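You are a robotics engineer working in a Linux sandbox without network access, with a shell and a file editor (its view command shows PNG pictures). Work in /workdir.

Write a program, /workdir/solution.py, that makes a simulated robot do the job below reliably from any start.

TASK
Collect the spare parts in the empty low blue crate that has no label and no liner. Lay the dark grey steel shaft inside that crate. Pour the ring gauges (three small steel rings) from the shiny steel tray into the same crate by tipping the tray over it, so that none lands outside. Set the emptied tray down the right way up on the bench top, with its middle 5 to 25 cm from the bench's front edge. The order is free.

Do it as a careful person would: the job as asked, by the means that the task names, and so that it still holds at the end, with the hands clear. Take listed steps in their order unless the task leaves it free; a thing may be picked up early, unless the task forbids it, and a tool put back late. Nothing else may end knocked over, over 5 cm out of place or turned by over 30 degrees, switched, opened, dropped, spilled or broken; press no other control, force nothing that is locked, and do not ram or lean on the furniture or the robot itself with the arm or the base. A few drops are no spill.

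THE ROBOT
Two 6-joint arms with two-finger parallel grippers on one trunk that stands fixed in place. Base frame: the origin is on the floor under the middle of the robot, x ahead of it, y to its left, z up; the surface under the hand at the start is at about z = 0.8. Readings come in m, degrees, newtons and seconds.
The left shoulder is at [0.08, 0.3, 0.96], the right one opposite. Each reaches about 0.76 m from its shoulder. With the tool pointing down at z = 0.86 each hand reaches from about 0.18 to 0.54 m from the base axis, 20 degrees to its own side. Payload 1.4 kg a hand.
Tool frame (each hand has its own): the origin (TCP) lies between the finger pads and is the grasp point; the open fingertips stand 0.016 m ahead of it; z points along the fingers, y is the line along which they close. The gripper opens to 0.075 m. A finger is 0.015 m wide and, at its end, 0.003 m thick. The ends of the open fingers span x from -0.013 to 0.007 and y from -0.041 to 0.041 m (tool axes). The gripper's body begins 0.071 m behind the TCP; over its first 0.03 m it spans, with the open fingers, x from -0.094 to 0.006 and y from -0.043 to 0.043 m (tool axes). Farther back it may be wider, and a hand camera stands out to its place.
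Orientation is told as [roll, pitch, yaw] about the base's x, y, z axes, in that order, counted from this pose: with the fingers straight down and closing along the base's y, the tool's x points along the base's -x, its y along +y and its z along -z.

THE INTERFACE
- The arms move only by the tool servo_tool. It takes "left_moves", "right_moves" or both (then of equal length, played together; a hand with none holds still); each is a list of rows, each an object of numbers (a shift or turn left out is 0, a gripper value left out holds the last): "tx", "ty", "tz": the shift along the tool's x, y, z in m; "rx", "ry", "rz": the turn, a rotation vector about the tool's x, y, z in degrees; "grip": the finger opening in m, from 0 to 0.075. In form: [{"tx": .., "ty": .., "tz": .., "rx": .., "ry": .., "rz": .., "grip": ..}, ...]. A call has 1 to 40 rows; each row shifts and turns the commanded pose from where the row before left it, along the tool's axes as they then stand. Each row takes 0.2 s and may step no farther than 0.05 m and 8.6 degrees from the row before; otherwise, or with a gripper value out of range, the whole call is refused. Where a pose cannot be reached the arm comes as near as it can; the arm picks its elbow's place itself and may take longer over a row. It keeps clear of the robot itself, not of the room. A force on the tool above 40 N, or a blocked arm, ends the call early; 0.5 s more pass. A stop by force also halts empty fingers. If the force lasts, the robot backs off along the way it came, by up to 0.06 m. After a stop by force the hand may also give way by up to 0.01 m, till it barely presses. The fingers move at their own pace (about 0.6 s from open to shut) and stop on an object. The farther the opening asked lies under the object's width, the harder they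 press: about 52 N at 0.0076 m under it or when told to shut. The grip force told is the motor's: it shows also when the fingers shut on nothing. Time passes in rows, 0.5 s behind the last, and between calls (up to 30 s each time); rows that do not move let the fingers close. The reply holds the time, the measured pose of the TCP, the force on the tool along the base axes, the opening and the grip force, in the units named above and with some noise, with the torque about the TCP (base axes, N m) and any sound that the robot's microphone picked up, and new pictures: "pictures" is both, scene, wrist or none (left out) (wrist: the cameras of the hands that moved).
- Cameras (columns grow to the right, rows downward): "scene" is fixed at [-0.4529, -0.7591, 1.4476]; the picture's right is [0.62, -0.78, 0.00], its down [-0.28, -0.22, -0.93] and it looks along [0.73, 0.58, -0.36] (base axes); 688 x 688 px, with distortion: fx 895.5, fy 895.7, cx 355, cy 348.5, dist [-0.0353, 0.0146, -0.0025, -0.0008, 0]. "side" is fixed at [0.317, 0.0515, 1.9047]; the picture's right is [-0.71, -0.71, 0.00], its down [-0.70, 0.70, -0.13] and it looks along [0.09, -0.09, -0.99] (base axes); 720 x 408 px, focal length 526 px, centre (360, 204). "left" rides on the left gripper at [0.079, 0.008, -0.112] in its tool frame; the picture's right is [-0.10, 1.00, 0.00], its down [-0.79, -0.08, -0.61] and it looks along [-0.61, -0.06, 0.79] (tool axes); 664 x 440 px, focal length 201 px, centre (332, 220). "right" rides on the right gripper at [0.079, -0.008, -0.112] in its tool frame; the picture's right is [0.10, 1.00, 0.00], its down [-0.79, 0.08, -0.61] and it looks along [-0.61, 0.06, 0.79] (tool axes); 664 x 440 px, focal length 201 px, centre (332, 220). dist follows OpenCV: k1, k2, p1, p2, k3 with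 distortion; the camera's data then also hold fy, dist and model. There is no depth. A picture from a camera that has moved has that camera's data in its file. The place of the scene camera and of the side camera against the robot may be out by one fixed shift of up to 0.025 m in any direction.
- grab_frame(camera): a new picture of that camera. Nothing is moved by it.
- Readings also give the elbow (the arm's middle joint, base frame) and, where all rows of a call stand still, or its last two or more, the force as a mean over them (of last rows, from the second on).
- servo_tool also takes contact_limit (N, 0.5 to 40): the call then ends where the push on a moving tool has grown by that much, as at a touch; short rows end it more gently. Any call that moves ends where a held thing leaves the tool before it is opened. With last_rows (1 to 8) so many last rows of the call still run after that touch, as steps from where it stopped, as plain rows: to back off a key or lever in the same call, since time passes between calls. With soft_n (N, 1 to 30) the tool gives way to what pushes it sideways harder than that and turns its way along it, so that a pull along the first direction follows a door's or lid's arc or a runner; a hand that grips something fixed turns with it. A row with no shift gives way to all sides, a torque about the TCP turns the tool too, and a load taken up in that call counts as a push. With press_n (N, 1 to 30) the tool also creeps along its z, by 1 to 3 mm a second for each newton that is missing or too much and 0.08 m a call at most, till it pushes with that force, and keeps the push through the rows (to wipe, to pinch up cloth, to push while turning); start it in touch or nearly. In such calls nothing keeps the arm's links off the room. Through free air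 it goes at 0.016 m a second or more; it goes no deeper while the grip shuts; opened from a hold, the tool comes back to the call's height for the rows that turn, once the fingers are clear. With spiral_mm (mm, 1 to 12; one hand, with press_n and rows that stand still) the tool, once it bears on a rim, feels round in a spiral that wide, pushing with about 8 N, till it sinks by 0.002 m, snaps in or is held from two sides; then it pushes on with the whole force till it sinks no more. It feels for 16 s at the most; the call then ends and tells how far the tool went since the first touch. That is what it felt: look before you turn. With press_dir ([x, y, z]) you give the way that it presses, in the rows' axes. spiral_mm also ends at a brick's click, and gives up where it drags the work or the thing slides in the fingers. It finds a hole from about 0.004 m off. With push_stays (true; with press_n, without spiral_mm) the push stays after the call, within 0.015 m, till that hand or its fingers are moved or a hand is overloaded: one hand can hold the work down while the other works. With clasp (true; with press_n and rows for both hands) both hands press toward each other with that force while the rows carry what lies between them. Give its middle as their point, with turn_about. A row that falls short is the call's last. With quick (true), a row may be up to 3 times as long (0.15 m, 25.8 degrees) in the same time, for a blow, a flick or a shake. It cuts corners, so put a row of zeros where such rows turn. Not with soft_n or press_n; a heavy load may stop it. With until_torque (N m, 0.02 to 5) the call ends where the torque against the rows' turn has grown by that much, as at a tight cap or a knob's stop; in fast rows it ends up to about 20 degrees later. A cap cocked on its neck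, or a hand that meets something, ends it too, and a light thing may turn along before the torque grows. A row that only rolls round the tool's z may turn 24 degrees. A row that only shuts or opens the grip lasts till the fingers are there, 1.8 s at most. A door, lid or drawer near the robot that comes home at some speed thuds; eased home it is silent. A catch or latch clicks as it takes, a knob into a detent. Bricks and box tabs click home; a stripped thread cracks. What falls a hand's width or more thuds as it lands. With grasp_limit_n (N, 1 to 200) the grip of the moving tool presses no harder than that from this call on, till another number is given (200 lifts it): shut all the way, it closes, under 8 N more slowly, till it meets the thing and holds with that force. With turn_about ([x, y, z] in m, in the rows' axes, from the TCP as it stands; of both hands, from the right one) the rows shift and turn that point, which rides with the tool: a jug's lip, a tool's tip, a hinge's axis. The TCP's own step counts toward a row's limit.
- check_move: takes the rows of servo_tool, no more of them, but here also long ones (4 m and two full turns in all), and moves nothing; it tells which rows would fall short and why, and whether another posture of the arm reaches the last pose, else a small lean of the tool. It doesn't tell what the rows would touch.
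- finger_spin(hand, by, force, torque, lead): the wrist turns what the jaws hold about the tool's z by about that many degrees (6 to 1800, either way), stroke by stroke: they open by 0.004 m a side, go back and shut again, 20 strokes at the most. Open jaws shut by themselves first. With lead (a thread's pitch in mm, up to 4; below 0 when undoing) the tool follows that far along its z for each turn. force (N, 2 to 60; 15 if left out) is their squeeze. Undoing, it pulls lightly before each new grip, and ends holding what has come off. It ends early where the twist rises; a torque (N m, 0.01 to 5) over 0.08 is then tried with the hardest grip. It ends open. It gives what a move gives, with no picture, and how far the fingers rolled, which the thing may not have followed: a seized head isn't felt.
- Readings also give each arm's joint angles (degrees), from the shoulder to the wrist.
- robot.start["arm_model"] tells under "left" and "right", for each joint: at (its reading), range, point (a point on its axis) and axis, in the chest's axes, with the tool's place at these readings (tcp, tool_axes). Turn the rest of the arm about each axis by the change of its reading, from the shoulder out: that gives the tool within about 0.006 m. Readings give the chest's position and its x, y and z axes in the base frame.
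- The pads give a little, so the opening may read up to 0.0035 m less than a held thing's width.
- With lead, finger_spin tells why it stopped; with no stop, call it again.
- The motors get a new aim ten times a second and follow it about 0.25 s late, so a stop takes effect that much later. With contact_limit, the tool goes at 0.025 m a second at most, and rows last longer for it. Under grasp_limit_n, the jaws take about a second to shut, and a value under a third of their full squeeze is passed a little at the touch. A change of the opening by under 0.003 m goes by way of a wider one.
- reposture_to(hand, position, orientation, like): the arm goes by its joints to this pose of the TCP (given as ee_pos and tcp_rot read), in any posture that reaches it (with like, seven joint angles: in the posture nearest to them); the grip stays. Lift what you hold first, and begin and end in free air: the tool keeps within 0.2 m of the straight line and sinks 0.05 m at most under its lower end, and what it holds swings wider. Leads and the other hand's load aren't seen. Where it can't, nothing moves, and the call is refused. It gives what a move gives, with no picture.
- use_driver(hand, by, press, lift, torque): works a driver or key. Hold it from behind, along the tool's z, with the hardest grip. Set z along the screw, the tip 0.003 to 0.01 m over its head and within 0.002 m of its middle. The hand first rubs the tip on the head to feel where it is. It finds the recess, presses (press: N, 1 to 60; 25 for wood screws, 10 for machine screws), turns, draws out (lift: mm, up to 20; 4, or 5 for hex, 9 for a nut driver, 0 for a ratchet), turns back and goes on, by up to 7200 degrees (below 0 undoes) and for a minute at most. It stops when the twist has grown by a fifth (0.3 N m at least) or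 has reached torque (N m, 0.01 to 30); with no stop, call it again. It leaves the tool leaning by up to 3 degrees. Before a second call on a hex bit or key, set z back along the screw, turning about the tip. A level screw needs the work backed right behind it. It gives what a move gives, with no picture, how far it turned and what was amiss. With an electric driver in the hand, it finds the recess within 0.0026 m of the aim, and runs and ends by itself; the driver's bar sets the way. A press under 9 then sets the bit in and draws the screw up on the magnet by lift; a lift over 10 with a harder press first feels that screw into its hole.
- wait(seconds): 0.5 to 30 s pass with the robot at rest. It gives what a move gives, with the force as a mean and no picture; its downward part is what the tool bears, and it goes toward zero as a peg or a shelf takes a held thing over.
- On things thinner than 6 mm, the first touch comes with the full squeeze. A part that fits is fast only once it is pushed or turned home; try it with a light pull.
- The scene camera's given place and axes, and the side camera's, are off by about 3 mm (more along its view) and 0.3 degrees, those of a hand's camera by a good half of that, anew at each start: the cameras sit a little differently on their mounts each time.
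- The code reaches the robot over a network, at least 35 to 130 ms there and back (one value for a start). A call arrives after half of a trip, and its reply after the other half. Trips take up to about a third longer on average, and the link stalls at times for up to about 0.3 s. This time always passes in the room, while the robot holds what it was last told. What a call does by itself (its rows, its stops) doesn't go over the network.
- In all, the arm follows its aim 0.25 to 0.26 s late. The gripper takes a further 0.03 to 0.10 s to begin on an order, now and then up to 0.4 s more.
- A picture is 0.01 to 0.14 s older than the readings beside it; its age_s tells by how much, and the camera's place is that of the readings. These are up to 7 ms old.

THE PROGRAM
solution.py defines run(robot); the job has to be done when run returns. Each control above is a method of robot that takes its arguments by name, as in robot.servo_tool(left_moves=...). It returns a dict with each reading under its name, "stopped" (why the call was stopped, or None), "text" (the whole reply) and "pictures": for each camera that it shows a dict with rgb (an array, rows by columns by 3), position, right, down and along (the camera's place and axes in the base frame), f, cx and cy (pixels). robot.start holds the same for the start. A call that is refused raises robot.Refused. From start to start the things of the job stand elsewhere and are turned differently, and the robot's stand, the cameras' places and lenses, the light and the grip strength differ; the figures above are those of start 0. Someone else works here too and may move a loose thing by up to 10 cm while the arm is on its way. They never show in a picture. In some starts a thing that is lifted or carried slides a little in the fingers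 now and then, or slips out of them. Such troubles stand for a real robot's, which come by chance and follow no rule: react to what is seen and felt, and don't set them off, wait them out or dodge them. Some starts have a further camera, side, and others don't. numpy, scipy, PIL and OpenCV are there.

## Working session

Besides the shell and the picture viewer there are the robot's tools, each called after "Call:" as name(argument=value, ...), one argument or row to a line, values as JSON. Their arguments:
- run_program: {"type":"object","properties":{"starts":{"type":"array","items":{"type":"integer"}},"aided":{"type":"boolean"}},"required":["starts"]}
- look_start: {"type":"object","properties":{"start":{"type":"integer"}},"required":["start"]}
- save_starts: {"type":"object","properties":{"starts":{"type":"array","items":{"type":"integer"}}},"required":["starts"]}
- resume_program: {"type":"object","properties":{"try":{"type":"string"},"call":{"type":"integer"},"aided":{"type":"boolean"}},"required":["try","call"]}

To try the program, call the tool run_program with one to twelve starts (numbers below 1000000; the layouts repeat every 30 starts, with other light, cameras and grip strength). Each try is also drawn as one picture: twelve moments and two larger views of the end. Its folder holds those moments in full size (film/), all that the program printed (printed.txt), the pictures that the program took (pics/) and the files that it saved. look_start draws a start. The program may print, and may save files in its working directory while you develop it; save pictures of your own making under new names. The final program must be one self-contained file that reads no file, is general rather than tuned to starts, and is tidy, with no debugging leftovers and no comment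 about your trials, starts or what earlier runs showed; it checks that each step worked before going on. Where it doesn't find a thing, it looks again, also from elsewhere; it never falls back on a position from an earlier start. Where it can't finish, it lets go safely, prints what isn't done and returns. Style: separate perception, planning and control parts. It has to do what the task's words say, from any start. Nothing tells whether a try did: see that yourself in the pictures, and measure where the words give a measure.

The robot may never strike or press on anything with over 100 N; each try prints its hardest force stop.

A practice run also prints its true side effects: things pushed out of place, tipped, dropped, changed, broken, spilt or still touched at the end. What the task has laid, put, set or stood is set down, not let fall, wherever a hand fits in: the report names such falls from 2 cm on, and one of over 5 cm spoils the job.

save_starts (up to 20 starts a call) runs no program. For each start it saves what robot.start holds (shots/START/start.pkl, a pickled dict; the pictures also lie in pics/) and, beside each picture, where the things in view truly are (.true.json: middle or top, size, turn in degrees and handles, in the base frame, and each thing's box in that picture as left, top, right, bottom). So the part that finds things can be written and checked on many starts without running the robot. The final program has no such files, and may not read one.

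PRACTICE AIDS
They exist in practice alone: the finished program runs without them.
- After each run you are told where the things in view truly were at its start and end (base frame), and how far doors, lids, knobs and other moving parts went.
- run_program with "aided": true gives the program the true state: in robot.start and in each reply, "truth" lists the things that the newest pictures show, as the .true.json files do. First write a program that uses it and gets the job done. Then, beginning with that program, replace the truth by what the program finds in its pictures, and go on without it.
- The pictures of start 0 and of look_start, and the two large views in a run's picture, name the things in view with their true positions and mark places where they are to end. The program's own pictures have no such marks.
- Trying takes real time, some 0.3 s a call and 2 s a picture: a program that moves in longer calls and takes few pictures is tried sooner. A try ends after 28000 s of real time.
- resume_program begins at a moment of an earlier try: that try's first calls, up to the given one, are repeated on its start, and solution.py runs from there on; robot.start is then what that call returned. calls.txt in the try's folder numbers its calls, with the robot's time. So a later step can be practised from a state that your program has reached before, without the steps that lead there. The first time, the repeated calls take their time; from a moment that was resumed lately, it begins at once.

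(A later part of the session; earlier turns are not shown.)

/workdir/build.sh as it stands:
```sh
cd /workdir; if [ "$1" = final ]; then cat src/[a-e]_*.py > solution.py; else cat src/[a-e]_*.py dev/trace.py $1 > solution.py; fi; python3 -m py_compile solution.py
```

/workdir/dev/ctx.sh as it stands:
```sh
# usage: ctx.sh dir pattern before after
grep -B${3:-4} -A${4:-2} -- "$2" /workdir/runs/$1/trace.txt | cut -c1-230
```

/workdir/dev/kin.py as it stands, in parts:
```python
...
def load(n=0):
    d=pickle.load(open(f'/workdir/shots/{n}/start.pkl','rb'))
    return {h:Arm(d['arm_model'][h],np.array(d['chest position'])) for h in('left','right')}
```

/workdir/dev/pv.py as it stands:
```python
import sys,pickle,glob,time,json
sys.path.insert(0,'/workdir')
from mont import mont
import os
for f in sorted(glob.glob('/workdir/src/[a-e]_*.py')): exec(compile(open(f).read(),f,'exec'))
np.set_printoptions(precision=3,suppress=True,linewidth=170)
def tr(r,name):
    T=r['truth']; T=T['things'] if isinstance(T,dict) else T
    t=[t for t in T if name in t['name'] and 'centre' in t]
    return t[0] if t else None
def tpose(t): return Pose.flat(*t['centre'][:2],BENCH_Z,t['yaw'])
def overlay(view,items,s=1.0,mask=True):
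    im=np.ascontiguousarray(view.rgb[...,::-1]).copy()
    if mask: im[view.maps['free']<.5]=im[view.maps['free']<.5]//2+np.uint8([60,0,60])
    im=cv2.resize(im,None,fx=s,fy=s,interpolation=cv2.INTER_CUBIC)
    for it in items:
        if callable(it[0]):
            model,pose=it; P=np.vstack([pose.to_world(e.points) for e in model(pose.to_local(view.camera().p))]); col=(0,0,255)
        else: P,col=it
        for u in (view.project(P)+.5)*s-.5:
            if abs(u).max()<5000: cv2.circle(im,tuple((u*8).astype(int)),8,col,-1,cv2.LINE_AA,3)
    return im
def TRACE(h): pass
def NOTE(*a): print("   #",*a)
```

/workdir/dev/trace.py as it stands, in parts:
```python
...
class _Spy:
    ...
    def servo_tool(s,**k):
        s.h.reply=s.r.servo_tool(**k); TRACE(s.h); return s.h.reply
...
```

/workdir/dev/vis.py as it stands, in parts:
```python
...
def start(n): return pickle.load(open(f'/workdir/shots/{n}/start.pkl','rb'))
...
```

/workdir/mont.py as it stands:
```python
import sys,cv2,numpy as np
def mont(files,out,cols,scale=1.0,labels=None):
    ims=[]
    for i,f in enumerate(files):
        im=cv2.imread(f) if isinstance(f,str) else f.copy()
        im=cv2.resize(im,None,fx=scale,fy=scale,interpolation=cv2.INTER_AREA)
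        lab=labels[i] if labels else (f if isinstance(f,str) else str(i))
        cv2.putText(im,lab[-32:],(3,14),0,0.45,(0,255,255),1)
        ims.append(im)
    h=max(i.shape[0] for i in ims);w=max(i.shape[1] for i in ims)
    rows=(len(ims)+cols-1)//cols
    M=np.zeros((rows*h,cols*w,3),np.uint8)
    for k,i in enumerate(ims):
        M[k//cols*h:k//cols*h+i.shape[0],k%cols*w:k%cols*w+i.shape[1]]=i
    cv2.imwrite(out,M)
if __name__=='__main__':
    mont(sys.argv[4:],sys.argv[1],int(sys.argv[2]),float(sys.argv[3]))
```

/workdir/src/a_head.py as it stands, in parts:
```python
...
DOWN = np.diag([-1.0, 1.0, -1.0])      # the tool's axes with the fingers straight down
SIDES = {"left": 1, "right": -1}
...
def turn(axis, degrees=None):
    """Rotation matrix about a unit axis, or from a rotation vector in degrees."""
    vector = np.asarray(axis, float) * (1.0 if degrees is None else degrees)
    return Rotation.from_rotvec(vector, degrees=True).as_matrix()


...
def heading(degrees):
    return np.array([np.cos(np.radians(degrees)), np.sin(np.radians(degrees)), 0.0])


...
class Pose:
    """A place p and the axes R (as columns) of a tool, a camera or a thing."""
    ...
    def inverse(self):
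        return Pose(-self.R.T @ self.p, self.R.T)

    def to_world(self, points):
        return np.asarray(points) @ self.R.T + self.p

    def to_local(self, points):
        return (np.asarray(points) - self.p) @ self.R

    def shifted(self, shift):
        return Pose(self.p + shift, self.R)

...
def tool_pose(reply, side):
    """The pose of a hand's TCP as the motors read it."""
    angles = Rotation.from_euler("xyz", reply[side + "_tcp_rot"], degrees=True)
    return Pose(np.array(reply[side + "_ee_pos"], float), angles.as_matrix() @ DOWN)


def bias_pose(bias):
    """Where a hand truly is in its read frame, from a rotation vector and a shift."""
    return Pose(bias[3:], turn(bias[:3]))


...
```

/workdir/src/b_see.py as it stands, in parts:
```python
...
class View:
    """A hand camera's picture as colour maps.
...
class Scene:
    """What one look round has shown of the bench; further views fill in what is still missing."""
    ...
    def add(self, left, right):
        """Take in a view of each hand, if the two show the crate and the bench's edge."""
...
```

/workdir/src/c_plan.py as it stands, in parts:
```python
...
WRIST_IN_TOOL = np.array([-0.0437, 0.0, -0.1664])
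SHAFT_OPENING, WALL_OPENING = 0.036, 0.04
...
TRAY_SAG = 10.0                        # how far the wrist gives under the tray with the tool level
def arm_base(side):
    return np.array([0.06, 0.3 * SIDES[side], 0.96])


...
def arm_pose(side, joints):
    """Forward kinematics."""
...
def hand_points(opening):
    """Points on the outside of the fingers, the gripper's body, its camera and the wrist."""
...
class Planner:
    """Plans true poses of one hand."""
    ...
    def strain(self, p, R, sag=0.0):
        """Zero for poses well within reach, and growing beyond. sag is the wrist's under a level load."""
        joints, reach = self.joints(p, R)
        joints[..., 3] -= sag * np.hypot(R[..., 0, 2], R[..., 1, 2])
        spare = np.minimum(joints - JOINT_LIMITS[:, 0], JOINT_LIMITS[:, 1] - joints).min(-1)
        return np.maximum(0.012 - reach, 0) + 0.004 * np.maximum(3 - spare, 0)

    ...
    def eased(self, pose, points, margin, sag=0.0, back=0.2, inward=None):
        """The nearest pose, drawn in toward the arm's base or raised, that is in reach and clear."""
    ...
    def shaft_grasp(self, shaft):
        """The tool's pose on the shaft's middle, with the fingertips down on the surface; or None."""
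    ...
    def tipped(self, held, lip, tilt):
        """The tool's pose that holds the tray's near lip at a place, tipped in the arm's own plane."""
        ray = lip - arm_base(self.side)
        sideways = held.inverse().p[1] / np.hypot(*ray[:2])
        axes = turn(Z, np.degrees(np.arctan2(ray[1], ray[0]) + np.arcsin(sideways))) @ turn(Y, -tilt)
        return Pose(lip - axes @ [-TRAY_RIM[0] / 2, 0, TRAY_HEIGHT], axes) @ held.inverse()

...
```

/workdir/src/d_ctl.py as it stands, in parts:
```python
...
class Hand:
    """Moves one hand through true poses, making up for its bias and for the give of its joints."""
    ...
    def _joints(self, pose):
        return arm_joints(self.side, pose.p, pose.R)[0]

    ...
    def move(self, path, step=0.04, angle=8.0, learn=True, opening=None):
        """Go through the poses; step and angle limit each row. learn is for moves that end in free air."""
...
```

```bash
cd /workdir/runs; grep 'arm was blocked' 009_start101/trace.txt | head -1; grep -n -i 'block' 009_start101/calls.txt | cut -c1-900; grep -B3 -i 'block' 009_start101/calls.txt | head -3| cut -c1-600; sh ../dev/ctx.sh 009_start101 'SETBACK in tip_tray' 0 12; for d in 009*; do echo $d $(grep -o 'z=\[[^]]*\].*heard.*' $d/trace.txt | sed 's/lag.*q=/q=/' | tr '\n' ';'); done
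```

```text
t=110.3 r p=[0.58  0.04  0.994] z=[0.83 0.55 0.13] lag=[  10    7 -112] F=[0.5, 0.3, -1.8] op=0.0029 q=[32, 40, 105, -65, 88, 0] stopped in row 2 (right hand): the arm was blocked; the commanded pose is now the measured one stops so far: 1 | stopped in row 2 (right hand): the arm was blocked; the commanded pose is now the measured one
# SETBACK in tip_tray the right hand stopped: stopped in row 2 (right hand): the arm was blocked; the commanded pose is now the measured one
# >> put_back
# >> put_back
t=111.3 r p=[0.588 0.044 1.009] z=[0.83 0.54 0.14] lag=[ -4  -3 -21] F=[-2.1, -0.2, -7.9] op=0.0029 q=[32, 39, 102, -62, 88, 1]  stops so far: 1
t=112.4 r p=[0.598 0.052 1.027] z=[0.84 0.55 0.06] lag=[ -7  -5 -26] F=[-0.1, -1.0, -11.5] op=0.0029 q=[32, 38, 96, -49, 88, 2]  stops so far: 1
t=113.5 r p=[0.612 0.059 1.046] z=[ 0.84  0.55 -0.05] lag=[-10  -9 -12] F=[-5.7, -2.4, -7.1] op=0.0029 q=[32, 37, 84, -32, 88, 2]  stops so far: 1
t=114.7 r p=[0.63  0.071 1.04 ] z=[ 0.82  0.53 -0.22] lag=[-12 -12   2] F=[-9.7, -6.2, -7.1] op=0.0029 q=[32, 44, 66, -9, 88, 2]  stops so far: 1
t=116.1 r p=[0.625 0.067 1.032] z=[ 0.76  0.49 -0.42] lag=[-12 -14  11] F=[-13.3, -9.4, -9.9] op=0.0029 q=[32, 50, 46, 16, 89, 1]  stops so far: 1
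t=117.7 r p=[0.589 0.044 0.994] z=[ 0.64  0.42 -0.64] lag=[ -9 -13  -8] F=[12.4, 7.5, -2.8] op=0.0029 q=[32, 49, 46, 33, 89, 1]  stops so far: 1
t=119.6 r p=[0.527 0.005 0.99 ] z=[ 0.48  0.31 -0.82] lag=[ -6 -10   0] F=[-7.6, -4.4, -10.7] op=0.0029 q=[32, 44, 48, 51, 89, 1]  stops so far: 1
t=122.6 r p=[ 0.494 -0.01   0.895] z=[ 0.13  0.18 -0.98] lag=[ 68  43 105] F=[-1.7, -6.1, 15.7] op=0.0035 q=[31, 69, 16, 81, 85, 2]  stops so far: 1
t=124.4 r p=[ 0.458 -0.074  0.894] z=[ 0.09  0.01 -1.  ] lag=[21 21 12] F=[12.7, 8.3, 0.0] op=0.0031 q=[29, 49, 54, 70, 91, 1]  stops so far: 1
t=126.1 r p=[ 0.492 -0.123  0.965] z=[ 0.23  0.07 -0.97] lag=[5 0 2] F=[12.9, 6.3, -0.5] op=0.0031 q=[22, 42, 50, 72, 90, -1]  stops so far: 1
009_start100 z=[0.84 0.46 0.27] q=[28, 9, 143, -76, 89, 0] heard: thud, thud;
009_start101 z=[0.76 0.42 0.49] q=[27, 20, 115, -78, 87, 1] heard: thud, thud | stops so far: 1;
009_start90 z=[0.8 0.54 0.24] q=[33, 13, 133, -70, 88, 1] heard: thud, thud, thud;
009_start91
009_start92 z=[0.74 0.47 0.49] q=[32, 30, 107, -76, 88, 2] heard: thud;z=[0.73 0.47 0.5 ] q=[32, 30, 107, -76, 88, 3] heard: thud;
009_start93 z=[0.83 0.56 0.07] q=[35, 12, 128, -55, 92, -2] heard: thud;z=[0.81 0.55 0.19] q=[35, 12, 134, -68, 92, -1] heard: thud;
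009_start94
009_start95
009_start96 z=[0.83 0.55 0.09] q=[35, 11, 128, -53, 94, 0] heard: thud;
009_start97 z=[0.87 0.48 0.1 ] q=[29, 7, 136, -58, 89, -1] heard: thud;
009_start98 z=[0.87 0.49 0. ] q=[30, 6, 129, -44, 91, -1] heard: thud;
009_start99 z=[ 0.89 0.45 -0.06] q=[26, -9, 142, -38, 90, 2] heard: thud;z=[0.88 0.44 0.2 ] q=[26, -8, 155, -67, 90, 2] heard: thud;
```

```bash
cd /workdir/dev; cat > s10.py <<'E'
from pv import *
f='/workdir/runs/009_start91/log.pkl'
log=pickle.load(open(f,'rb'))
V=[View(r,n,np.zeros(6)) for n,b,r,*_ in log[:2]]
s=Scene(); s.add(*V)
g=s.clutter.gaps
im=np.dstack([(g[False]==0)*255,(g[True]==0)*255,np.clip(g[True]*2000,0,255)*.3]).astype(np.uint8)
im=cv2.resize(im[::-1,::-1],None,fx=2,fy=2,interpolation=cv2.INTER_NEAREST)
p=Planner('left',V[0].bias,s); gr=p.shaft_grasp(s.shaft); print(gr)
P=gr.to_world(hand_points(SHAFT_OPENING))
for q in P:
    i=((q[:2]-s.clutter.plan.xy[0,0])/.005); cv2.circle(im,(int((380-1-i[1])*2),int((180-1-i[0])*2)),1,(0,0,255),-1)
ims=[V[0].rgb[...,::-1],im,log[2][2]['pictures']['left']['rgb'][...,::-1],cv2.imread(sorted(glob.glob('/workdir/runs/009_start91/film/*'))[1])]
mont([np.ascontiguousarray(i) for i in ims],'/workdir/v/a.png',2,1)
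E
python3 s10.py; ls ../runs/009_start91/film
```

```text
Pose(p=array([0.487, 0.397, 0.816]), R=array([[-0.976, -0.217,  0.   ],
       [-0.217,  0.976,  0.   ],
       [ 0.   ,  0.   , -1.   ]]))
00_0s.png
01_17s.png
02_33s.png
03_47s.png
04_59s.png
05_79s.png
06_91s.png
07_117s.png
08_131s.png
09_146s.png
10_174s.png
11_187s.png
```

View /workdir/v/a.png

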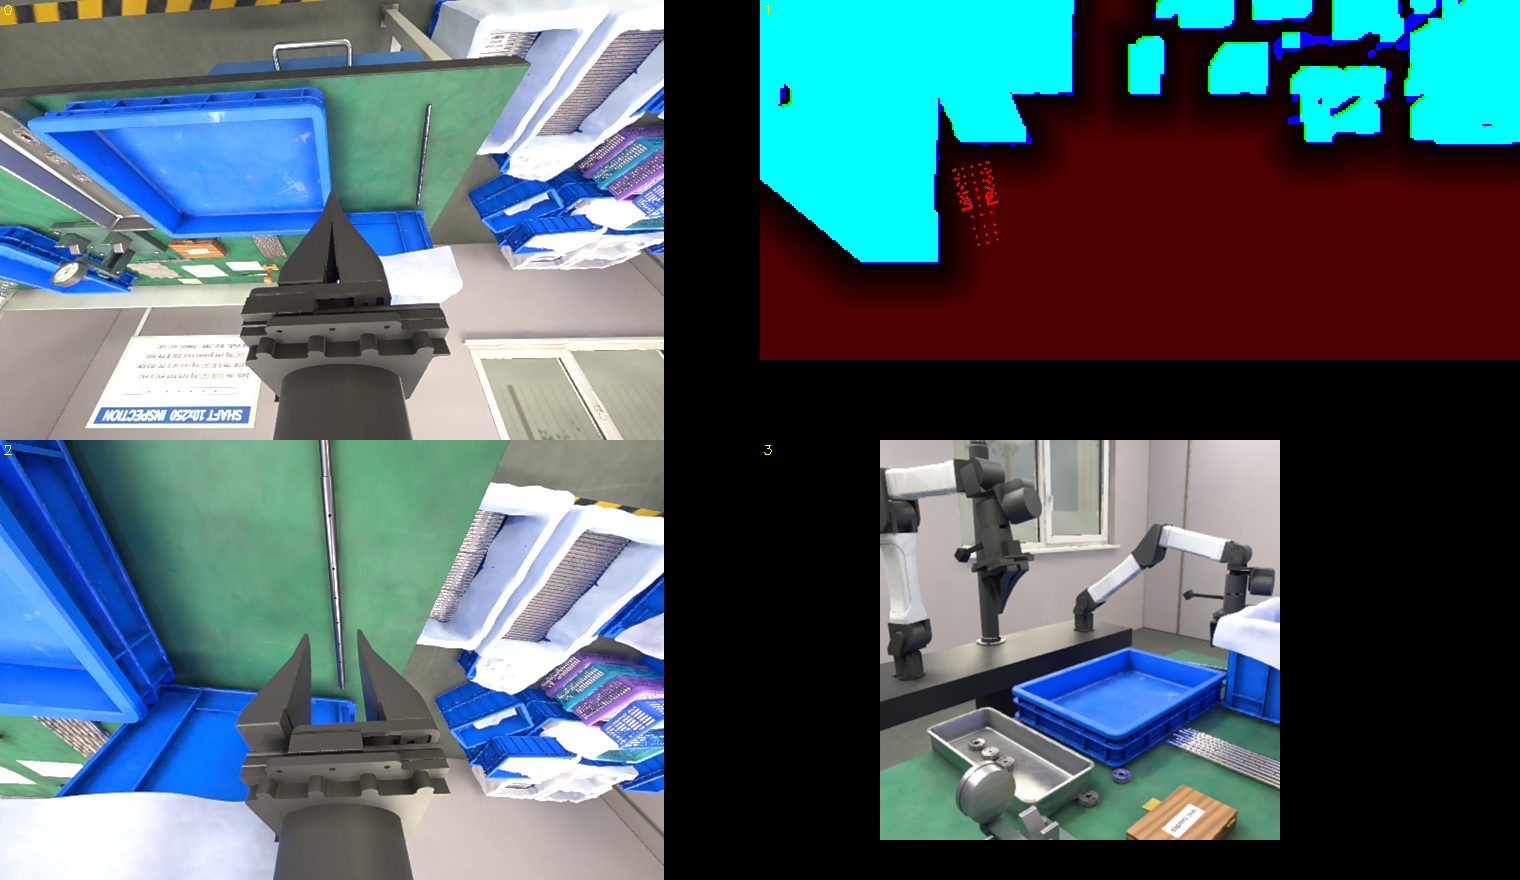

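```bash
cd /workdir; python3 - <<'E'
import json,glob
seen=set()
for f in sorted(glob.glob('shots/1/pics/*.true.json')+glob.glob('shots/1/*.true.json')):
    T=json.load(open(f)); T=T['things'] if isinstance(T,dict) else T
    for t in T:
        if t['name'] not in seen:
            seen.add(t['name']); print({k:v for k,v in t.items() if k not in('box',)})
E
ls runs/009_start91/pics | head -30 | tr '\n' ' '; python3 mont.py v/a.png 2 1.0 runs/009_start91/film/03_47s.png runs/009_start91/film/01_17s.png
```

```text
{'name': 'dark steel shaft', 'centre': [0.488, 0.395, 0.805], 'size': [0.25, 0.01, 0.01], 'yaw': -168.0, 'tilt': 0, 'foot_top_z': [0.8, 0.81]}
{'name': 'empty low crate', 'top': [0.475, 0.0, 0.814], 'size': [0.26, 0.37], 'yaw': 0.0}
{'name': 'steel wash tray', 'centre': [0.47, -0.32, 0.822], 'size': [0.3, 0.13, 0.045], 'yaw': 0.0, 'tilt': 0, 'foot_top_z': [0.8, 0.845]}
{'name': '12 mm GO ring gauge', 'centre': [0.378, -0.32, 0.809], 'size': [0.032, 0.032, 0.01], 'yaw': -90.0, 'tilt': 0, 'foot_top_z': [0.804, 0.814]}
{'name': '6 mm GO ring gauge', 'centre': [0.47, -0.32, 0.809], 'size': [0.032, 0.032, 0.01], 'yaw': -90.0, 'tilt': 0, 'foot_top_z': [0.804, 0.814]}
{'name': '5 mm GO ring gauge', 'centre': [0.424, -0.32, 0.809], 'size': [0.032, 0.032, 0.01], 'yaw': -90.0, 'tilt': 0, 'foot_top_z': [0.804, 0.814]}
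{'name': 'front of the inspection bench', 'top': [0.465, -0.55, 0.8], 'size': [2.0, 0.25], 'yaw': -90.0}
{'name': '8 mm GO ring gauge', 'centre': [0.635, -0.285, 0.805], 'size': [0.032, 0.032, 0.01], 'yaw': -103.0, 'tilt': 0, 'foot_top_z': [0.8, 0.81]}
{'name': '10 mm GO ring gauge', 'centre': [0.635, -0.205, 0.805], 'size': [0.032, 0.032, 0.01], 'yaw': -78.0, 'tilt': 0, 'foot_top_z': [0.8, 0.81]}
{'name': 'dial needle', 'centre': [0.664, -0.48, 0.931], 'moves': 'turns', 'axis': [1.0, 0.0, 0.0], 'pivot': [0.664, -0.48, 0.94], 'now': -0.1, 'shut_open': [0.0, 576.0]}
{'name': 'dial plunger', 'centre': [0.675, -0.48, 0.874], 'moves': 'slides', 'axis': [0.0, 0.0, 1.0], 'now': -0.0, 'shut_open': [0.0, 0.008]}
{'name': 'dial arm', 'centre': [0.688, -0.484, 0.925], 'handles': [[0.693, -0.538, 0.9]], 'moves': 'turns', 'axis': [0.0, 1.0, 0.0], 'pivot': [0.76, -0.48, 0.9], 'now': -0.0, 'shut_open': [0.0, 100.0]}
{'name': 'lid of the gauge case', 'centre': [0.779, -0.25, 0.824], 'handles': [[0.726, -0.25, 0.823]], 'moves': 'turns', 'axis': [0.0, 1.0, 0.0], 'pivot': [0.826, -0.25, 0.82], 'now': -0.0, 'shut_open': [0.0, 105.0]}
{'name': 'wooden gauge case', 'centre': [0.78, -0.25, 0.81], 'size': [0.14, 0.09, 0.02], 'yaw': -90.0, 'tilt': 0, 'foot_top_z': [0.8, 0.82]}
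{'name': 'steel shaft', 'centre': [0.751, -0.056, 0.805], 'size': [0.25, 0.01, 0.01], 'yaw': -180.0, 'tilt': 5, 'foot_top_z': [0.8, 0.81]}
000_left.json 000_left.png 000_right.json 000_right.png 000_scene.json 000_scene.png 000_side.json 000_side.png 006_left.json 006_left.png 007_right.json 007_right.png 010_left.json 010_left.png 021_left.json 021_left.png 022_right.json 022_right.png 026_left.json 026_left.png 038_left.json 038_left.png 039_right.json 039_right.png 043_left.json 043_left.png 063_right.json 063_right.png 064_left.json 064_left.png 
```

View /workdir/v/a.png

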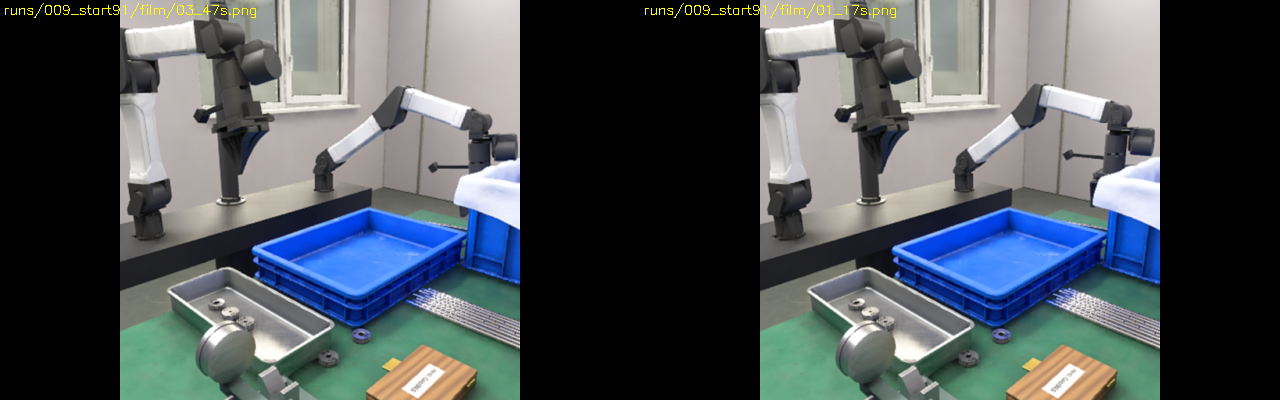

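```bash
cd /workdir/dev; cat > s11.py <<'E'
from pv import *
S=pickle.load(open('/workdir/shots/0/start.pkl','rb'))
ims=[]
for cam in ('side','scene'):
    c=S['pictures'][cam]
    A=np.column_stack([c[k] for k in('right','down','along')])
    for side in SIDES:
        T=tool_pose(S,side); W=T.to_world(WRIST_IN_TOOL)
        def pr(P):
            L=(P-c['position'])@A; return L[...,:2]/L[...,2:]*c['f']+[c['cx'],c['cy']]
        u=pr(W); s=5; h=60 if cam=='side' else 100; s=5 if cam=='side' else 3
        M=np.array([[s,0,300-s*u[0]],[0,s,300-s*u[1]]])
        im=cv2.warpAffine(np.ascontiguousarray(c['rgb'][...,::-1]),M,(600,600),flags=cv2.INTER_CUBIC)
        im=np.clip(im.astype(float)**.7*5.3,0,255).astype(np.uint8)
        for d in (0,.06,.08,.1,.12):
            a=np.linspace(0,6.28,24); P=W+d*X+.03*(np.cos(a)[:,None]*Y+np.sin(a)[:,None]*Z)
            for q in pr(P): cv2.circle(im,tuple((M@np.r_[q,1]).astype(int)),1,(0,255,255) if d==.1 else (0,0,255),-1)
        ims.append(im)
mont(ims,'/workdir/v/a.png',4,.65)
E
python3 s11.py; grep -A9 shaft_grasp ../runs/009_start91/trace.txt | tail -12 | cut -c1-150; grep -l leant ../runs/*/trace.txt
```

```text
# SETBACK in take_shaft the left hand stopped: stopped in row 4 (left hand): the arm was blocked (forearm on something outside); the commanded pose is
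--
# shaft_grasp [0.488 0.4   0.816]/-167.2
t=67.9 l p=[0.484 0.393 0.889] z=[-0.01  0.04 -1.  ] lag=[-7  0 -7] F=[-11.6, -2.0, -1.8] op=0.036 q=[-12, 49, 57, 73, 92, -2]  hardest press of base,
t=68.7 l p=[0.484 0.393 0.889] z=[-0.01  0.04 -1.  ] lag=[-7  0 -7] F=[-7.2, -1.4, -1.0] op=0.036 q=[-12, 49, 57, 73, 92, -2]  hardest press of base, 
# shaft [0.496 0.401 0.805]/12.4
t=73.0 l p=[0.49  0.396 0.869] z=[ 0.01  0.01 -1.  ] lag=[-11  -5  21] F=[-7.8, -3.5, 5.6] op=0.036 q=[-12, 51, 58, 70, 91, -3]  the left forearm lean
t=74.2 l p=[0.498 0.403 0.851] z=[ 0.03  0.   -1.  ] lag=[-4 -2 31] F=[-14.1, -3.9, 6.9] op=0.036 q=[-13, 53, 58, 66, 90, -4]  the left forearm leant 
t=75.5 l p=[0.495 0.403 0.843] z=[ 0.02  0.   -1.  ] lag=[-1  1 33] F=[-3.1, 0.5, 1.4] op=0.036 q=[-13, 54, 58, 66, 90, -4]  the left forearm leant on
t=76.4 l p=[0.491 0.402 0.842] z=[-0. -0. -1.] lag=[-3  2 34] F=[-0.4, 1.5, 1.0] op=0.036 q=[-13, 54, 58, 67, 90, -3]  hardest press of base, trunk or
t=77.8 l p=[0.493 0.398 0.82 ] z=[-0.  0. -1.] lag=[-1  1 42] F=[3.2, 0.9, 5.0] op=0.036 q=[-12, 55, 61, 63, 90, -3]  hardest press of base, trunk or 
t=79.2 l p=[0.493 0.399 0.82 ] z=[ 0.    0.01 -1.  ] lag=[ 0  1 42] F=[3.3, 1.5, 5.4] op=0.009 q=[-12, 55, 61, 62, 91, -3]  hardest press of base, tru
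../runs/009_start91/trace.txt
```

View /workdir/v/a.png

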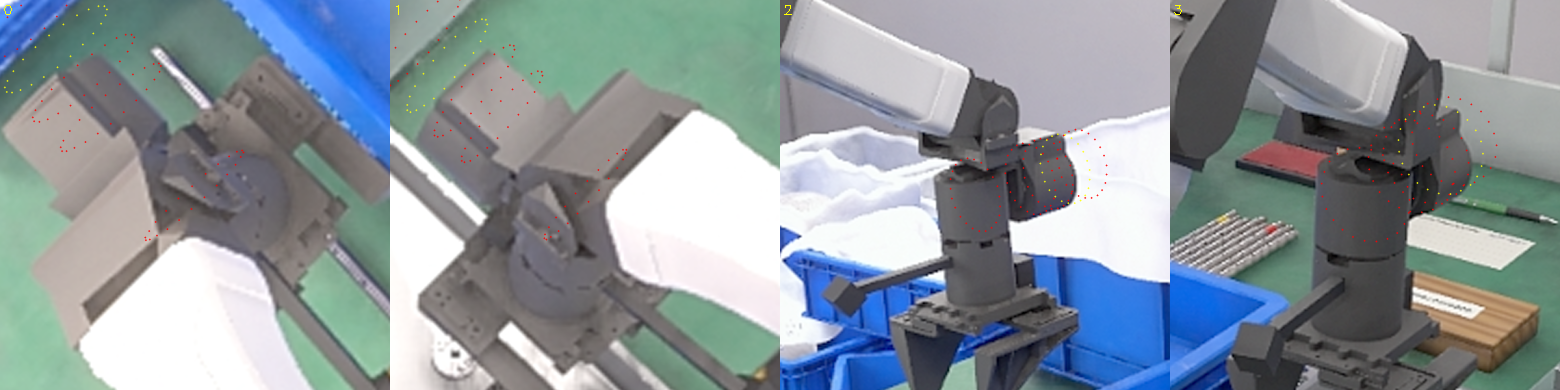

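```bash
cd /workdir/runs; sed -n 1,3p 009_start101/calls.txt | cut -c1-400; grep -n ' 11[01]\.\| 10[89]\.' 009_start101/calls.txt | cut -c1-700; python3 - <<'E'
import pickle
S=pickle.load(open('/workdir/shots/0/start.pkl','rb'))
print([ (j['range']) for j in S['arm_model']['right']['joints']] if 'joints' in S['arm_model']['right'] else S['arm_model']['right'])
E
for d in 009*; do echo $d $(awk '/>> tip_tray/,/>> set_tray/' $d/trace.txt | grep -o 'lag=\[[^]]*\]' | tr -d '[]' | awk '{if($NF<m)m=$NF}END{print m}') $(grep -m1 -A1 'tray_grasp' $d/trace.txt | grep -o 'z=\[[^]]*\]'); done
```

```text
1 1.3 s servo_tool
2 3.7 s servo_tool
3 4.9 s servo_tool
67:67 108.8 s servo_tool
68:68 110.3 s servo_tool
69:69 111.3 s servo_tool
{'at': [-0.16, 26.85, 0.0, 93.27, 59.84, 89.66, -0.27], 'range': [[-148.0, 173.0], [-88.0, 118.0], [0.0, 0.0], [2.0, 175.0], [-88.0, 88.0], [2.0, 178.0], [-118.0, 118.0]], 'point': [[0.06, -0.3, -0.0409], [0.08, -0.3, 0.0], [0.08, -0.3, 0.0], [0.1992, -0.3004, 0.2355], [0.4413, -0.301, 0.1645], [0.4808, -0.3012, 0.0905], [0.4413, -0.3009, 0.0552]], 'axis': [[0.0, 0.0, 1.0], [0.0028, 1.0, 0.0], [0.0, 0.0, 0.0], [0.0028, 1.0, 0.0], [0.0028, 1.0, 0.0], [-1.0, 0.0028, -0.0007], [0.0007, 0.006, -1.0]], 'slides': [False, False, False, False, False, False, False], 'tcp': [0.3974, -0.3002, -0.0759], 'tool_axes': [[-1.0, -0.0019, -0.0007], [-0.0019, 1.0, 0.006], [0.0007, 0.006, -1.0]]}
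009_start100 -61 z=[-0.21 -0.01 -0.98]
009_start101 -112 z=[-0.12 -0.01 -0.99]
009_start90 -65 z=[-0.26 0. -0.97]
009_start91 -71 z=[-0.26 -0.01 -0.96]
009_start92 -81 z=[-0.09 -0.01 -1. ]
009_start93 -65 z=[-0.26 -0.02 -0.97]
009_start94 -63 z=[-0.26 0. -0.96]
009_start95 -59 z=[-0.23 -0.03 -0.97]
009_start96 -65 z=[-0.27 -0.01 -0.96]
009_start97 -63 z=[-0.23 -0.01 -0.97]
009_start98 -69 z=[-0.24 -0.01 -0.97]
009_start99 -55 z=[-0.28 -0.01 -0.96]
```

```bash
cd /workdir; cat > /tmp/t_rep.py <<'E'

def run(robot):
    def show(L): print(L['time_s'],L['right_ee_pos'],L['right_tcp_rot'],L['right_joint angles'],L['stopped'],[l for l in L['text'].split('\n') if not l.startswith(('left','right','chest','time'))])
    S=robot.start; show(S)
    print(robot.check_move(right_moves=[{}])['text'][:400])
    show(robot.wait(seconds=1))
    q=np.array([a for i,a in enumerate(S['right_joint angles']) if i!=2]); 
    aim=arm_pose('right',np.array([32,35,98,-71,88,2.]))
    e=Rotation.from_matrix(aim.R@DOWN.T).as_euler('xyz',degrees=True)
    print('aim',aim.p,e)
    show(robot.reposture_to(hand='right',position=aim.p.tolist(),orientation=e.tolist(),like=S['right_joint angles']))
    show(robot.wait(seconds=1))
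    for a in (4,4,4): show(robot.servo_tool(right_moves=[{'ry':a}]))
    show(robot.servo_tool(right_moves=[{'ry':-8},{'ry':-8}]))
    show(robot.servo_tool(right_moves=[{'ry':8},{'ry':8}]))
E
sh build.sh /tmp/t_rep.py; python3 - <<'E'
import json,glob
for n in range(20):
    T=json.load(open(glob.glob(f'/workdir/shots/{n}/**/*side.true.json',recursive=True)[0] if glob.glob(f'/workdir/shots/{n}/**/*side.true.json',recursive=True) else glob.glob(f'/workdir/shots/{n}/**/*scene.true.json',recursive=True)[0])); T=T['things'] if isinstance(T,dict) else T
    c=[t for t in T if 'low crate' in t['name']]; s=[t for t in T if 'dark' in t['name']]
    print(n,(c[0].get('top') or c[0]['centre'])[:2] if c else None,(s[0]['centre'][:2],s[0]['yaw']) if s else None,end=' | ')
E
```

```text
0 [0.475, 0.05] ([0.445, 0.324], -1.0) | 1 [0.475, 0.0] ([0.488, 0.395], -168.0) | 2 [0.525, 0.0] ([0.469, 0.395], -76.0) | 3 [0.475, 0.05] ([0.431, 0.399], -138.0) | 4 [0.475, 0.0] ([0.462, 0.292], -170.0) | 5 [0.475, -0.05] ([0.425, 0.272], -15.0) | 6 [0.475, 0.05] ([0.536, 0.425], 82.0) | 7 [0.475, 0.0] ([0.474, 0.358], 17.0) | 8 [0.475, 0.0] ([0.471, 0.302], 5.0) | 9 [0.425, -0.05] ([0.371, 0.24], 178.0) | 10 [0.475, 0.0] ([0.487, 0.386], 134.0) | 11 [0.525, 0.0] ([0.509, 0.344], 133.0) | 12 [0.475, 0.0] ([0.49, 0.345], -101.0) | 13 [0.425, -0.05] ([0.351, 0.292], -101.0) | 14 [0.475, -0.05] ([0.418, 0.187], -4.0) | 15 [0.475, -0.05] ([0.485, 0.284], 51.0) | 16 [0.475, 0.0] ([0.441, 0.306], 169.0) | 17 [0.475, -0.05] ([0.404, 0.307], 105.0) | 18 [0.425, 0.05] ([0.425, 0.393], -24.0) | 19 [0.475, 0.0] ([0.476, 0.39], 114.0) | 
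```

Call:
resume_program(
  try="009_start101",
  call=68,
)

```text
start 101: the program ran to its end; ended at 120 s after 9 calls; force stops 0; side effects: wash tray tipped; wash tray is still touched; picture: runs/010_start101/film.png
truly, at the start (base frame, m): dark steel shaft middle [0.509, 0.344, 0.805], turned 133.0 degrees; empty low crate top [0.525, 0.0, 0.814], turned 0.0 degrees; steel wash tray middle [0.52, -0.32, 0.822], turned 0.0 degrees; empty low crate middle [0.525, 0.0, 0.837], turned 0.0 degrees; 12 mm GO ring gauge middle [0.428, -0.32, 0.809], turned -90.0 degrees; 6 mm GO ring gauge middle [0.52, -0.32, 0.809], turned -90.0 degrees; 5 mm GO ring gauge middle [0.474, -0.32, 0.809], turned -90.0 degrees; front of the inspection bench top [0.515, -0.55, 0.8], turned -90.0 degrees; 8 mm GO ring gauge middle [0.685, -0.285, 0.805], turned -103.0 degrees; 10 mm GO ring gauge middle [0.685, -0.205, 0.805], turned -78.0 degrees; dial plunger middle [0.725, -0.48, 0.874], slid to -0.0 (shut 0.0, open 0.008); dial arm middle [0.738, -0.484, 0.925], turned to -0.0 degrees (shut 0.0, open 100.0); lid of the gauge case middle [0.829, -0.25, 0.824], turned to -0.0 degrees (shut 0.0, open 105.0); wooden gauge case middle [0.83, -0.25, 0.81], turned -90.0 degrees
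truly, at the end (base frame, m): dark steel shaft middle [0.444, -0.012, 0.819], turned -96.0 degrees; empty low crate top [0.525, 0.0, 0.814], turned 0.0 degrees; steel wash tray middle [0.559, 0.091, 0.961], turned 38.0 degrees; empty low crate middle [0.525, 0.0, 0.837], turned 0.0 degrees; 12 mm GO ring gauge middle [0.515, 0.074, 0.837], turned -37.0 degrees; 6 mm GO ring gauge middle [0.498, 0.1, 0.836], turned -9.0 degrees; 5 mm GO ring gauge middle [0.532, 0.048, 0.838], turned -49.0 degrees; front of the inspection bench top [0.515, -0.55, 0.8], turned -90.0 degrees; steel shaft middle [0.797, 0.006, 0.805], turned -180.0 degrees; steel shaft middle [0.798, -0.004, 0.805], turned -180.0 degrees; steel shaft middle [0.797, -0.025, 0.805], turned 180.0 degrees; yellow-marked steel shaft middle [0.807, 0.015, 0.805], turned 180.0 degrees; steel shaft middle [0.812, -0.014, 0.805], turned -180.0 degrees; steel shaft middle [0.801, -0.056, 0.805], turned -180.0 degrees; red-marked steel shaft middle [0.812, -0.035, 0.805], turned -180.0 degrees; steel shaft middle [0.809, -0.046, 0.805], turned -180.0 degrees
truly, parts that move: dial plunger slides from 0 (shut) to 8 (open) mm: -0 at the start, -0 to -0 on the way, -0 at the end; dial arm turns from 0 (shut) to 100 (open) degrees: -0 at the start, -0 to -0 on the way, -0 at the end; lid of the gauge case turns from 0 (shut) to 105 (open) degrees: -0 at the start, -0 to -0 on the way, -0 at the end; left bench drawer slides from 0 (shut) to 340 (open) mm: 0 at the start, 0 to 0 on the way, 0 at the end; sliding jaw of the caliper slides from 0 (shut) to 130 (open) mm: 20 at the start, 20 to 20 on the way, 20 at the end
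109.9 [0.5818, 0.0341, 0.9848] [-178.5, -81.2, -147.3] [32.0, 40.0, 0.0, 106.3, -65.2, 87.8, 0.1] None ['stops so far: 1']
every row is in reach
111.6 [0.5818, 0.034, 0.9843] [-178.5, -81.2, -147.3] [32.0, 40.1, 0.0, 106.4, -65.2, 87.8, 0.1] None ['stops so far: 1']
aim [0.585 0.037 1.127] [ 178.237  -62.004 -143.739]
112.5 [0.5929, 0.042, 1.0477] [-178.3, -74.3, -147.4] [32.1, 38.0, 0.0, 100.4, -64.0, 87.8, 0.1] None ['stops so far: 1']
114.1 [0.5935, 0.0412, 1.048] [-178.3, -74.3, -147.4] [32.0, 38.0, 0.0, 100.3, -64.0, 87.8, 0.2] None ['stops so far: 1']
115.4 [0.5907, 0.0391, 0.9944] [-151.8, -86.6, -173.7] [32.0, 37.4, 0.0, 101.1, -51.6, 87.5, -1.5] stopped in row 1 (right hand): the arm was blocked; the commanded pose is now the measured one ['stops so far: 2', 'stopped in row 1 (right hand): the arm was blocked; the commanded pose is now the measured one']
116.2 [0.5862, 0.0359, 0.9672] [-20.9, -85.9, 55.5] [32.0, 37.3, 0.0, 101.1, -44.5, 87.5, -1.6] None ['stops so far: 2']
117.0 [0.585, 0.0353, 0.9688] [-12.4, -82.9, 47.1] [32.0, 36.0, 0.0, 99.4, -38.4, 87.5, -1.8] None ['stops so far: 2']
118.0 [0.5938, 0.0428, 0.9953] [-169.0, -79.0, -156.4] [32.1, 42.1, 0.0, 101.7, -64.5, 87.4, -1.6] None ['stops so far: 2']
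119.5 [0.5787, 0.0304, 0.9415] [-7.8, -77.7, 42.2] [32.1, 36.6, 0.0, 99.9, -34.3, 87.8, -2.2] stopped in row 2 (right hand): the arm was blocked; the commanded pose is now the measured one ['stops so far: 3', 'stopped in row 2 (right hand): the arm was blocked; the commanded pose is now the measured one']
```

```bash
cd /workdir; cat > /tmp/t_rep.py <<'E'

def run(robot):
    L=robot.start
    def goto(q):
        aim=arm_pose('right',np.array(q,float))
        e=Rotation.from_matrix(aim.R@DOWN.T).as_euler('xyz',degrees=True)
        return aim,robot.reposture_to(hand='right',position=aim.p.tolist(),orientation=e.tolist(),like=L['right_joint angles'])
    def lag(aim,L): return round(1000*np.linalg.norm(tool_pose(L,'right').p-aim.p))
    for q in ([32,30,85,-42,88,0],[32,42,60,-28,88,0]):
      for name,d,ry,n in (('still',[0,0,0],0,5),('up2',[0,0,.002],0,6),('up10',[0,0,.01],0,4),('up25',[0,0,.025],0,2),('dn2',[0,0,-.002],0,6),('side3',[-.002,.003,0],0,6),('side15',[-.008,.013,0],0,3),('ry-1',[0,0,0],-1,6),('ry-4',[0,0,0],-4,2),('ry+1',[0,0,0],1,6),('ry+4',[0,0,0],4,2)):
        goto(np.array(q)+[0,3,3,3,0,0]); aim,L=goto(q); a=lag(aim,L)
        t=aim.R.T@d
        L=robot.servo_tool(right_moves=[dict(tx=t[0],ty=t[1],tz=t[2],ry=ry)]*n)
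        print(name,a,lag(aim.shifted(np.array(d)*n),L),(L['stopped'] or '')[:16],end=' | ')
      print()
E
sh build.sh /tmp/t_rep.py
```

```text
(no output)
```

Call:
resume_program(
  try="009_start101",
  call=65,
)

```text
start 101: the program ran to its end; ended at 184 s after 66 calls; force stops 0; side effects: wash tray tipped; wash tray is still touched; picture: runs/011_start101/film.png
truly, at the start (base frame, m): dark steel shaft middle [0.509, 0.344, 0.805], turned 133.0 degrees; empty low crate top [0.525, 0.0, 0.814], turned 0.0 degrees; steel wash tray middle [0.52, -0.32, 0.822], turned 0.0 degrees; empty low crate middle [0.525, 0.0, 0.837], turned 0.0 degrees; 12 mm GO ring gauge middle [0.428, -0.32, 0.809], turned -90.0 degrees; 6 mm GO ring gauge middle [0.52, -0.32, 0.809], turned -90.0 degrees; 5 mm GO ring gauge middle [0.474, -0.32, 0.809], turned -90.0 degrees; front of the inspection bench top [0.515, -0.55, 0.8], turned -90.0 degrees; 8 mm GO ring gauge middle [0.685, -0.285, 0.805], turned -103.0 degrees; 10 mm GO ring gauge middle [0.685, -0.205, 0.805], turned -78.0 degrees; dial plunger middle [0.725, -0.48, 0.874], slid to -0.0 (shut 0.0, open 0.008); dial arm middle [0.738, -0.484, 0.925], turned to -0.0 degrees (shut 0.0, open 100.0); lid of the gauge case middle [0.829, -0.25, 0.824], turned to -0.0 degrees (shut 0.0, open 105.0); wooden gauge case middle [0.83, -0.25, 0.81], turned -90.0 degrees
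truly, at the end (base frame, m): dark steel shaft middle [0.457, -0.012, 0.819], turned -100.0 degrees; empty low crate top [0.525, 0.0, 0.814], turned 0.0 degrees; steel wash tray middle [0.628, 0.131, 1.107], turned 42.0 degrees; empty low crate middle [0.525, 0.0, 0.837], turned 0.0 degrees; 12 mm GO ring gauge middle [0.603, 0.116, 0.978], turned -52.0 degrees; 6 mm GO ring gauge middle [0.582, 0.148, 0.977], turned -15.0 degrees; 5 mm GO ring gauge middle [0.598, 0.138, 1.001], turned -15.0 degrees; front of the inspection bench top [0.515, -0.55, 0.8], turned -90.0 degrees; steel shaft middle [0.797, 0.006, 0.805], turned -180.0 degrees; steel shaft middle [0.798, -0.004, 0.805], turned -180.0 degrees; yellow-marked steel shaft middle [0.807, 0.015, 0.805], turned 180.0 degrees; steel shaft middle [0.797, -0.025, 0.805], turned 180.0 degrees; steel shaft middle [0.812, -0.014, 0.805], turned -180.0 degrees; red-marked steel shaft middle [0.812, -0.035, 0.805], turned -180.0 degrees; steel shaft middle [0.801, -0.056, 0.805], turned -180.0 degrees; steel shaft middle [0.809, -0.046, 0.805], turned -180.0 degrees
truly, parts that move: dial plunger slides from 0 (shut) to 8 (open) mm: -0 at the start, -0 to -0 on the way, -0 at the end; dial arm turns from 0 (shut) to 100 (open) degrees: -0 at the start, -0 to -0 on the way, -0 at the end; lid of the gauge case turns from 0 (shut) to 105 (open) degrees: -0 at the start, -0 to -0 on the way, -0 at the end; left bench drawer slides from 0 (shut) to 340 (open) mm: 0 at the start, 0 to 0 on the way, 0 at the end; sliding jaw of the caliper slides from 0 (shut) to 130 (open) mm: 20 at the start, 20 to 20 on the way, 20 at the end
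still 86 136 stopped in row 5 | up2 95 137 stopped in row 6 | up10 95 137 stopped in row 4 | up25 95 135 stopped in row 2 | dn2 94 127 stopped in row 6 | side3 95 141 stopped in row 6 | side15 94 137 stopped in row 3 | ry-1 95 60  | ry-4 93 48  | ry+1 97 133 stopped in row 6 | ry+4 96 129 stopped in row 2 | 
still 99 148 stopped in row 5 | up2 102 89  | up10 104 73  | up25 101 59  | dn2 101 141 stopped in row 6 | side3 98 145 stopped in row 6 | side15 103 143 stopped in row 3 | ry-1 104 133 stopped in row 6 | ry-4 96 122 stopped in row 2 | ry+1 97 130 stopped in row 6 | ry+4 105 78  |
```

```bash
cd /workdir/dev; cat > s12.py <<'E'
from pv import *
for lean in (5,15):
  held=Pose(np.array([-.03,-.0635,.021]),turn(Y,lean)@DOWN).inverse()
  P=Planner('right',np.zeros(6),None)
  for r in (.5,.55,.6,.65,.7,.73):
    out=[]
    for tilt in (72,84,105,115,120,125,130,135,140):
        lip=arm_base('right')*[1,1,0]+r*heading(35)+.895*Z
        pose=P.tipped(held,lip,tilt)
        zs=np.arange(0,.4,.005); s=P.strain(pose.p+zs[:,None]*Z,np.broadcast_to(pose.R,(len(zs),3,3)),TRAY_SAG-2)
        out.append(int(zs[np.argmax(s<1e-9)]*1000) if (s<1e-9).any() else None)
    print(lean,r,out)
E
python3 s12.py
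```

```text
5 0.5 [0, 0, 0, 75, 115, 155, 195, 240, 280]
5 0.55 [0, 0, 0, 65, 110, 155, 195, 240, 285]
5 0.6 [0, 0, 0, 45, 95, 140, 185, 230, 275]
5 0.65 [None, 0, 0, 10, 65, 120, 165, 215, 260]
5 0.7 [None, None, 0, 0, 20, 80, 130, 180, 230]
5 0.73 [None, None, 0, 0, 0, 40, 100, 155, 200]
15 0.5 [0, 0, 0, 0, 40, 85, 125, 165, 205]
15 0.55 [0, 0, 0, 0, 30, 80, 120, 165, 210]
15 0.6 [None, 0, 0, 0, 10, 60, 110, 160, 205]
15 0.65 [None, 0, 0, 0, 0, 35, 90, 140, 190]
15 0.7 [None, None, 0, 0, 0, 0, 50, 105, 160]
15 0.73 [None, None, 0, 0, 0, 0, 15, 80, 135]
```

```bash
cd /workdir; grep ' 100.2\| 99.0' runs/009_start92/calls.txt; python3 - <<'E'
import pickle,numpy as np
log=pickle.load(open('/workdir/runs/009_start92/log.pkl','rb'))
n,b,r,st,S=[l for l in log if l[3]=='tip_tray' and l[0]=='right'][0]
open('/tmp/t_rep.py','w').write(f'''
def run(robot):
    held=Pose(np.array({S['held'][0].tolist()}),np.array({S['held'][1].tolist()})); h=Hand(robot,'right'); h.bias=np.array({b.tolist()})
    h.give=np.array([0,2.8,2.5,10,0,0.]); 
    lip=(h.pose@held).to_world([-.1545,0,.045]); P=Planner('right',h.bias,None); print(lip)
    q=h._joints(tool_pose(h.reply,'right'))-h.give; h.aim=arm_pose('right',q)
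    robot.reposture_to(hand='right',position=h.aim.p.tolist(),orientation=Rotation.from_matrix(h.aim.R@DOWN.T).as_euler('xyz',degrees=True).tolist(),like=h.reply['right_joint angles'])
    def look():
        L=robot.servo_tool(left_moves=[{{}}],pictures='wrist'); T=L['truth']; T=T['things'] if isinstance(T,dict) else T
        tray=[t for t in T if 'tray' in t['name']][0]; N=tool_pose(L,'right')@bias_pose(h.bias)@held
        print(round(np.degrees(np.arccos(N.R[2,2]))),'true',tray['tilt'],(np.array(tray['centre'])-N.to_world([0,0,.0225])).round(3),[(N.to_local(t['centre'])*1000).round().astype(int).tolist()+[t['tilt']] for t in T if t['name'][:2] in('12','6 ','5 ') and t['centre'][2]>.84])
    for tilt in (104,110,115,120,124,128,132):
        pose=P.eased(P.tipped(held,lip,tilt),hand_points(0),0,TRAY_SAG,back=0)
        try: h.move([pose],.02,4,learn=False)
        except Setback as e: print(e); break
        look()
''')
E
sh build.sh /tmp/t_rep.py
```

```text
60 99.0 s servo_tool
61 100.2 s servo_tool
```

```bash
cd /workdir; sed -i 's/P=Planner(/lip=lip-.07*heading(33); P=Planner(/' /tmp/t_rep.py; sed -i 's/h.give=np.array(\[0,2.8,2.5,10,0,0.\])/h.give=np.array([0,2.,2.,9,0,0.])/' /tmp/t_rep.py; sh build.sh /tmp/t_rep.py
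```

```text
(no output)
```

Call:
resume_program(
  try="009_start92",
  call=61,
  aided=true,
)

```text
start 92: the program ran to its end; ended at 116 s after 15 calls; force stops 0; side effects: wash tray tipped; wash tray is still touched; picture: runs/012_start92/film.png
truly, at the start (base frame, m): dark steel shaft middle [0.469, 0.395, 0.805], turned -76.0 degrees; empty low crate top [0.525, 0.0, 0.814], turned 0.0 degrees; steel wash tray middle [0.52, -0.32, 0.822], turned 0.0 degrees; empty low crate middle [0.525, 0.0, 0.837], turned 0.0 degrees; 12 mm GO ring gauge middle [0.428, -0.32, 0.809], turned -90.0 degrees; 6 mm GO ring gauge middle [0.52, -0.32, 0.809], turned -90.0 degrees; 5 mm GO ring gauge middle [0.474, -0.32, 0.809], turned -90.0 degrees; front of the inspection bench top [0.515, -0.55, 0.8], turned -90.0 degrees; 8 mm GO ring gauge middle [0.685, -0.285, 0.805], turned -103.0 degrees; 10 mm GO ring gauge middle [0.685, -0.205, 0.805], turned -78.0 degrees; dial plunger middle [0.725, -0.48, 0.874], slid to -0.0 (shut 0.0, open 0.008); dial arm middle [0.738, -0.484, 0.925], turned to -0.0 degrees (shut 0.0, open 100.0); lid of the gauge case middle [0.829, -0.25, 0.824], turned to -0.0 degrees (shut 0.0, open 105.0); wooden gauge case middle [0.83, -0.25, 0.81], turned -90.0 degrees
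truly, at the end (base frame, m): dark steel shaft middle [0.469, 0.005, 0.819], turned 80.0 degrees; empty low crate top [0.525, 0.0, 0.814], turned 0.0 degrees; steel wash tray middle [0.41, -0.001, 1.248], turned -152.0 degrees; empty low crate middle [0.525, 0.0, 0.837], turned 0.0 degrees; 12 mm GO ring gauge middle [0.425, -0.039, 0.819], turned 82.0 degrees; 6 mm GO ring gauge middle [0.416, 0.003, 0.83], turned -26.0 degrees; 5 mm GO ring gauge middle [0.388, 0.03, 0.88], turned 4.0 degrees; front of the inspection bench top [0.515, -0.55, 0.8], turned -90.0 degrees
truly, parts that move: dial plunger slides from 0 (shut) to 8 (open) mm: -0 at the start, -0 to -0 on the way, -0 at the end; dial arm turns from 0 (shut) to 100 (open) degrees: -0 at the start, -0 to -0 on the way, -0 at the end; lid of the gauge case turns from 0 (shut) to 105 (open) degrees: -0 at the start, -0 to -0 on the way, -0 at the end; left bench drawer slides from 0 (shut) to 340 (open) mm: 0 at the start, 0 to 0 on the way, 0 at the end; sliding jaw of the caliper slides from 0 (shut) to 130 (open) mm: 20 at the start, 20 to 20 on the way, 20 at the end
[0.488 0.042 0.839]
105 true 84 [ 0.008  0.006 -0.007] [[-137, 2, 50, 84], [-116, 25, 41, 84], [-137, 46, 50, 84]]
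112 true 91 [ 0.008  0.007 -0.005] [[-136, 4, 50, 91], [-115, 25, 42, 91], [-136, 47, 51, 91]]
117 true 96 [ 0.009  0.007 -0.005] [[-136, 3, 50, 96], [-115, 25, 42, 96], [-137, 47, 50, 96]]
122 true 101 [ 0.009  0.007 -0.004] [[-137, 3, 50, 101], [-115, 25, 41, 101], [-136, 46, 50, 101]]
128 true 107 [ 0.009  0.007 -0.001] [[-234, 49, 225, 0]]
134 true 113 [0.008 0.007 0.001] [[-257, 49, 271, 0]]
137 true 116 [0.008 0.007 0.002] [[-254, 49, 284, 0]]
```

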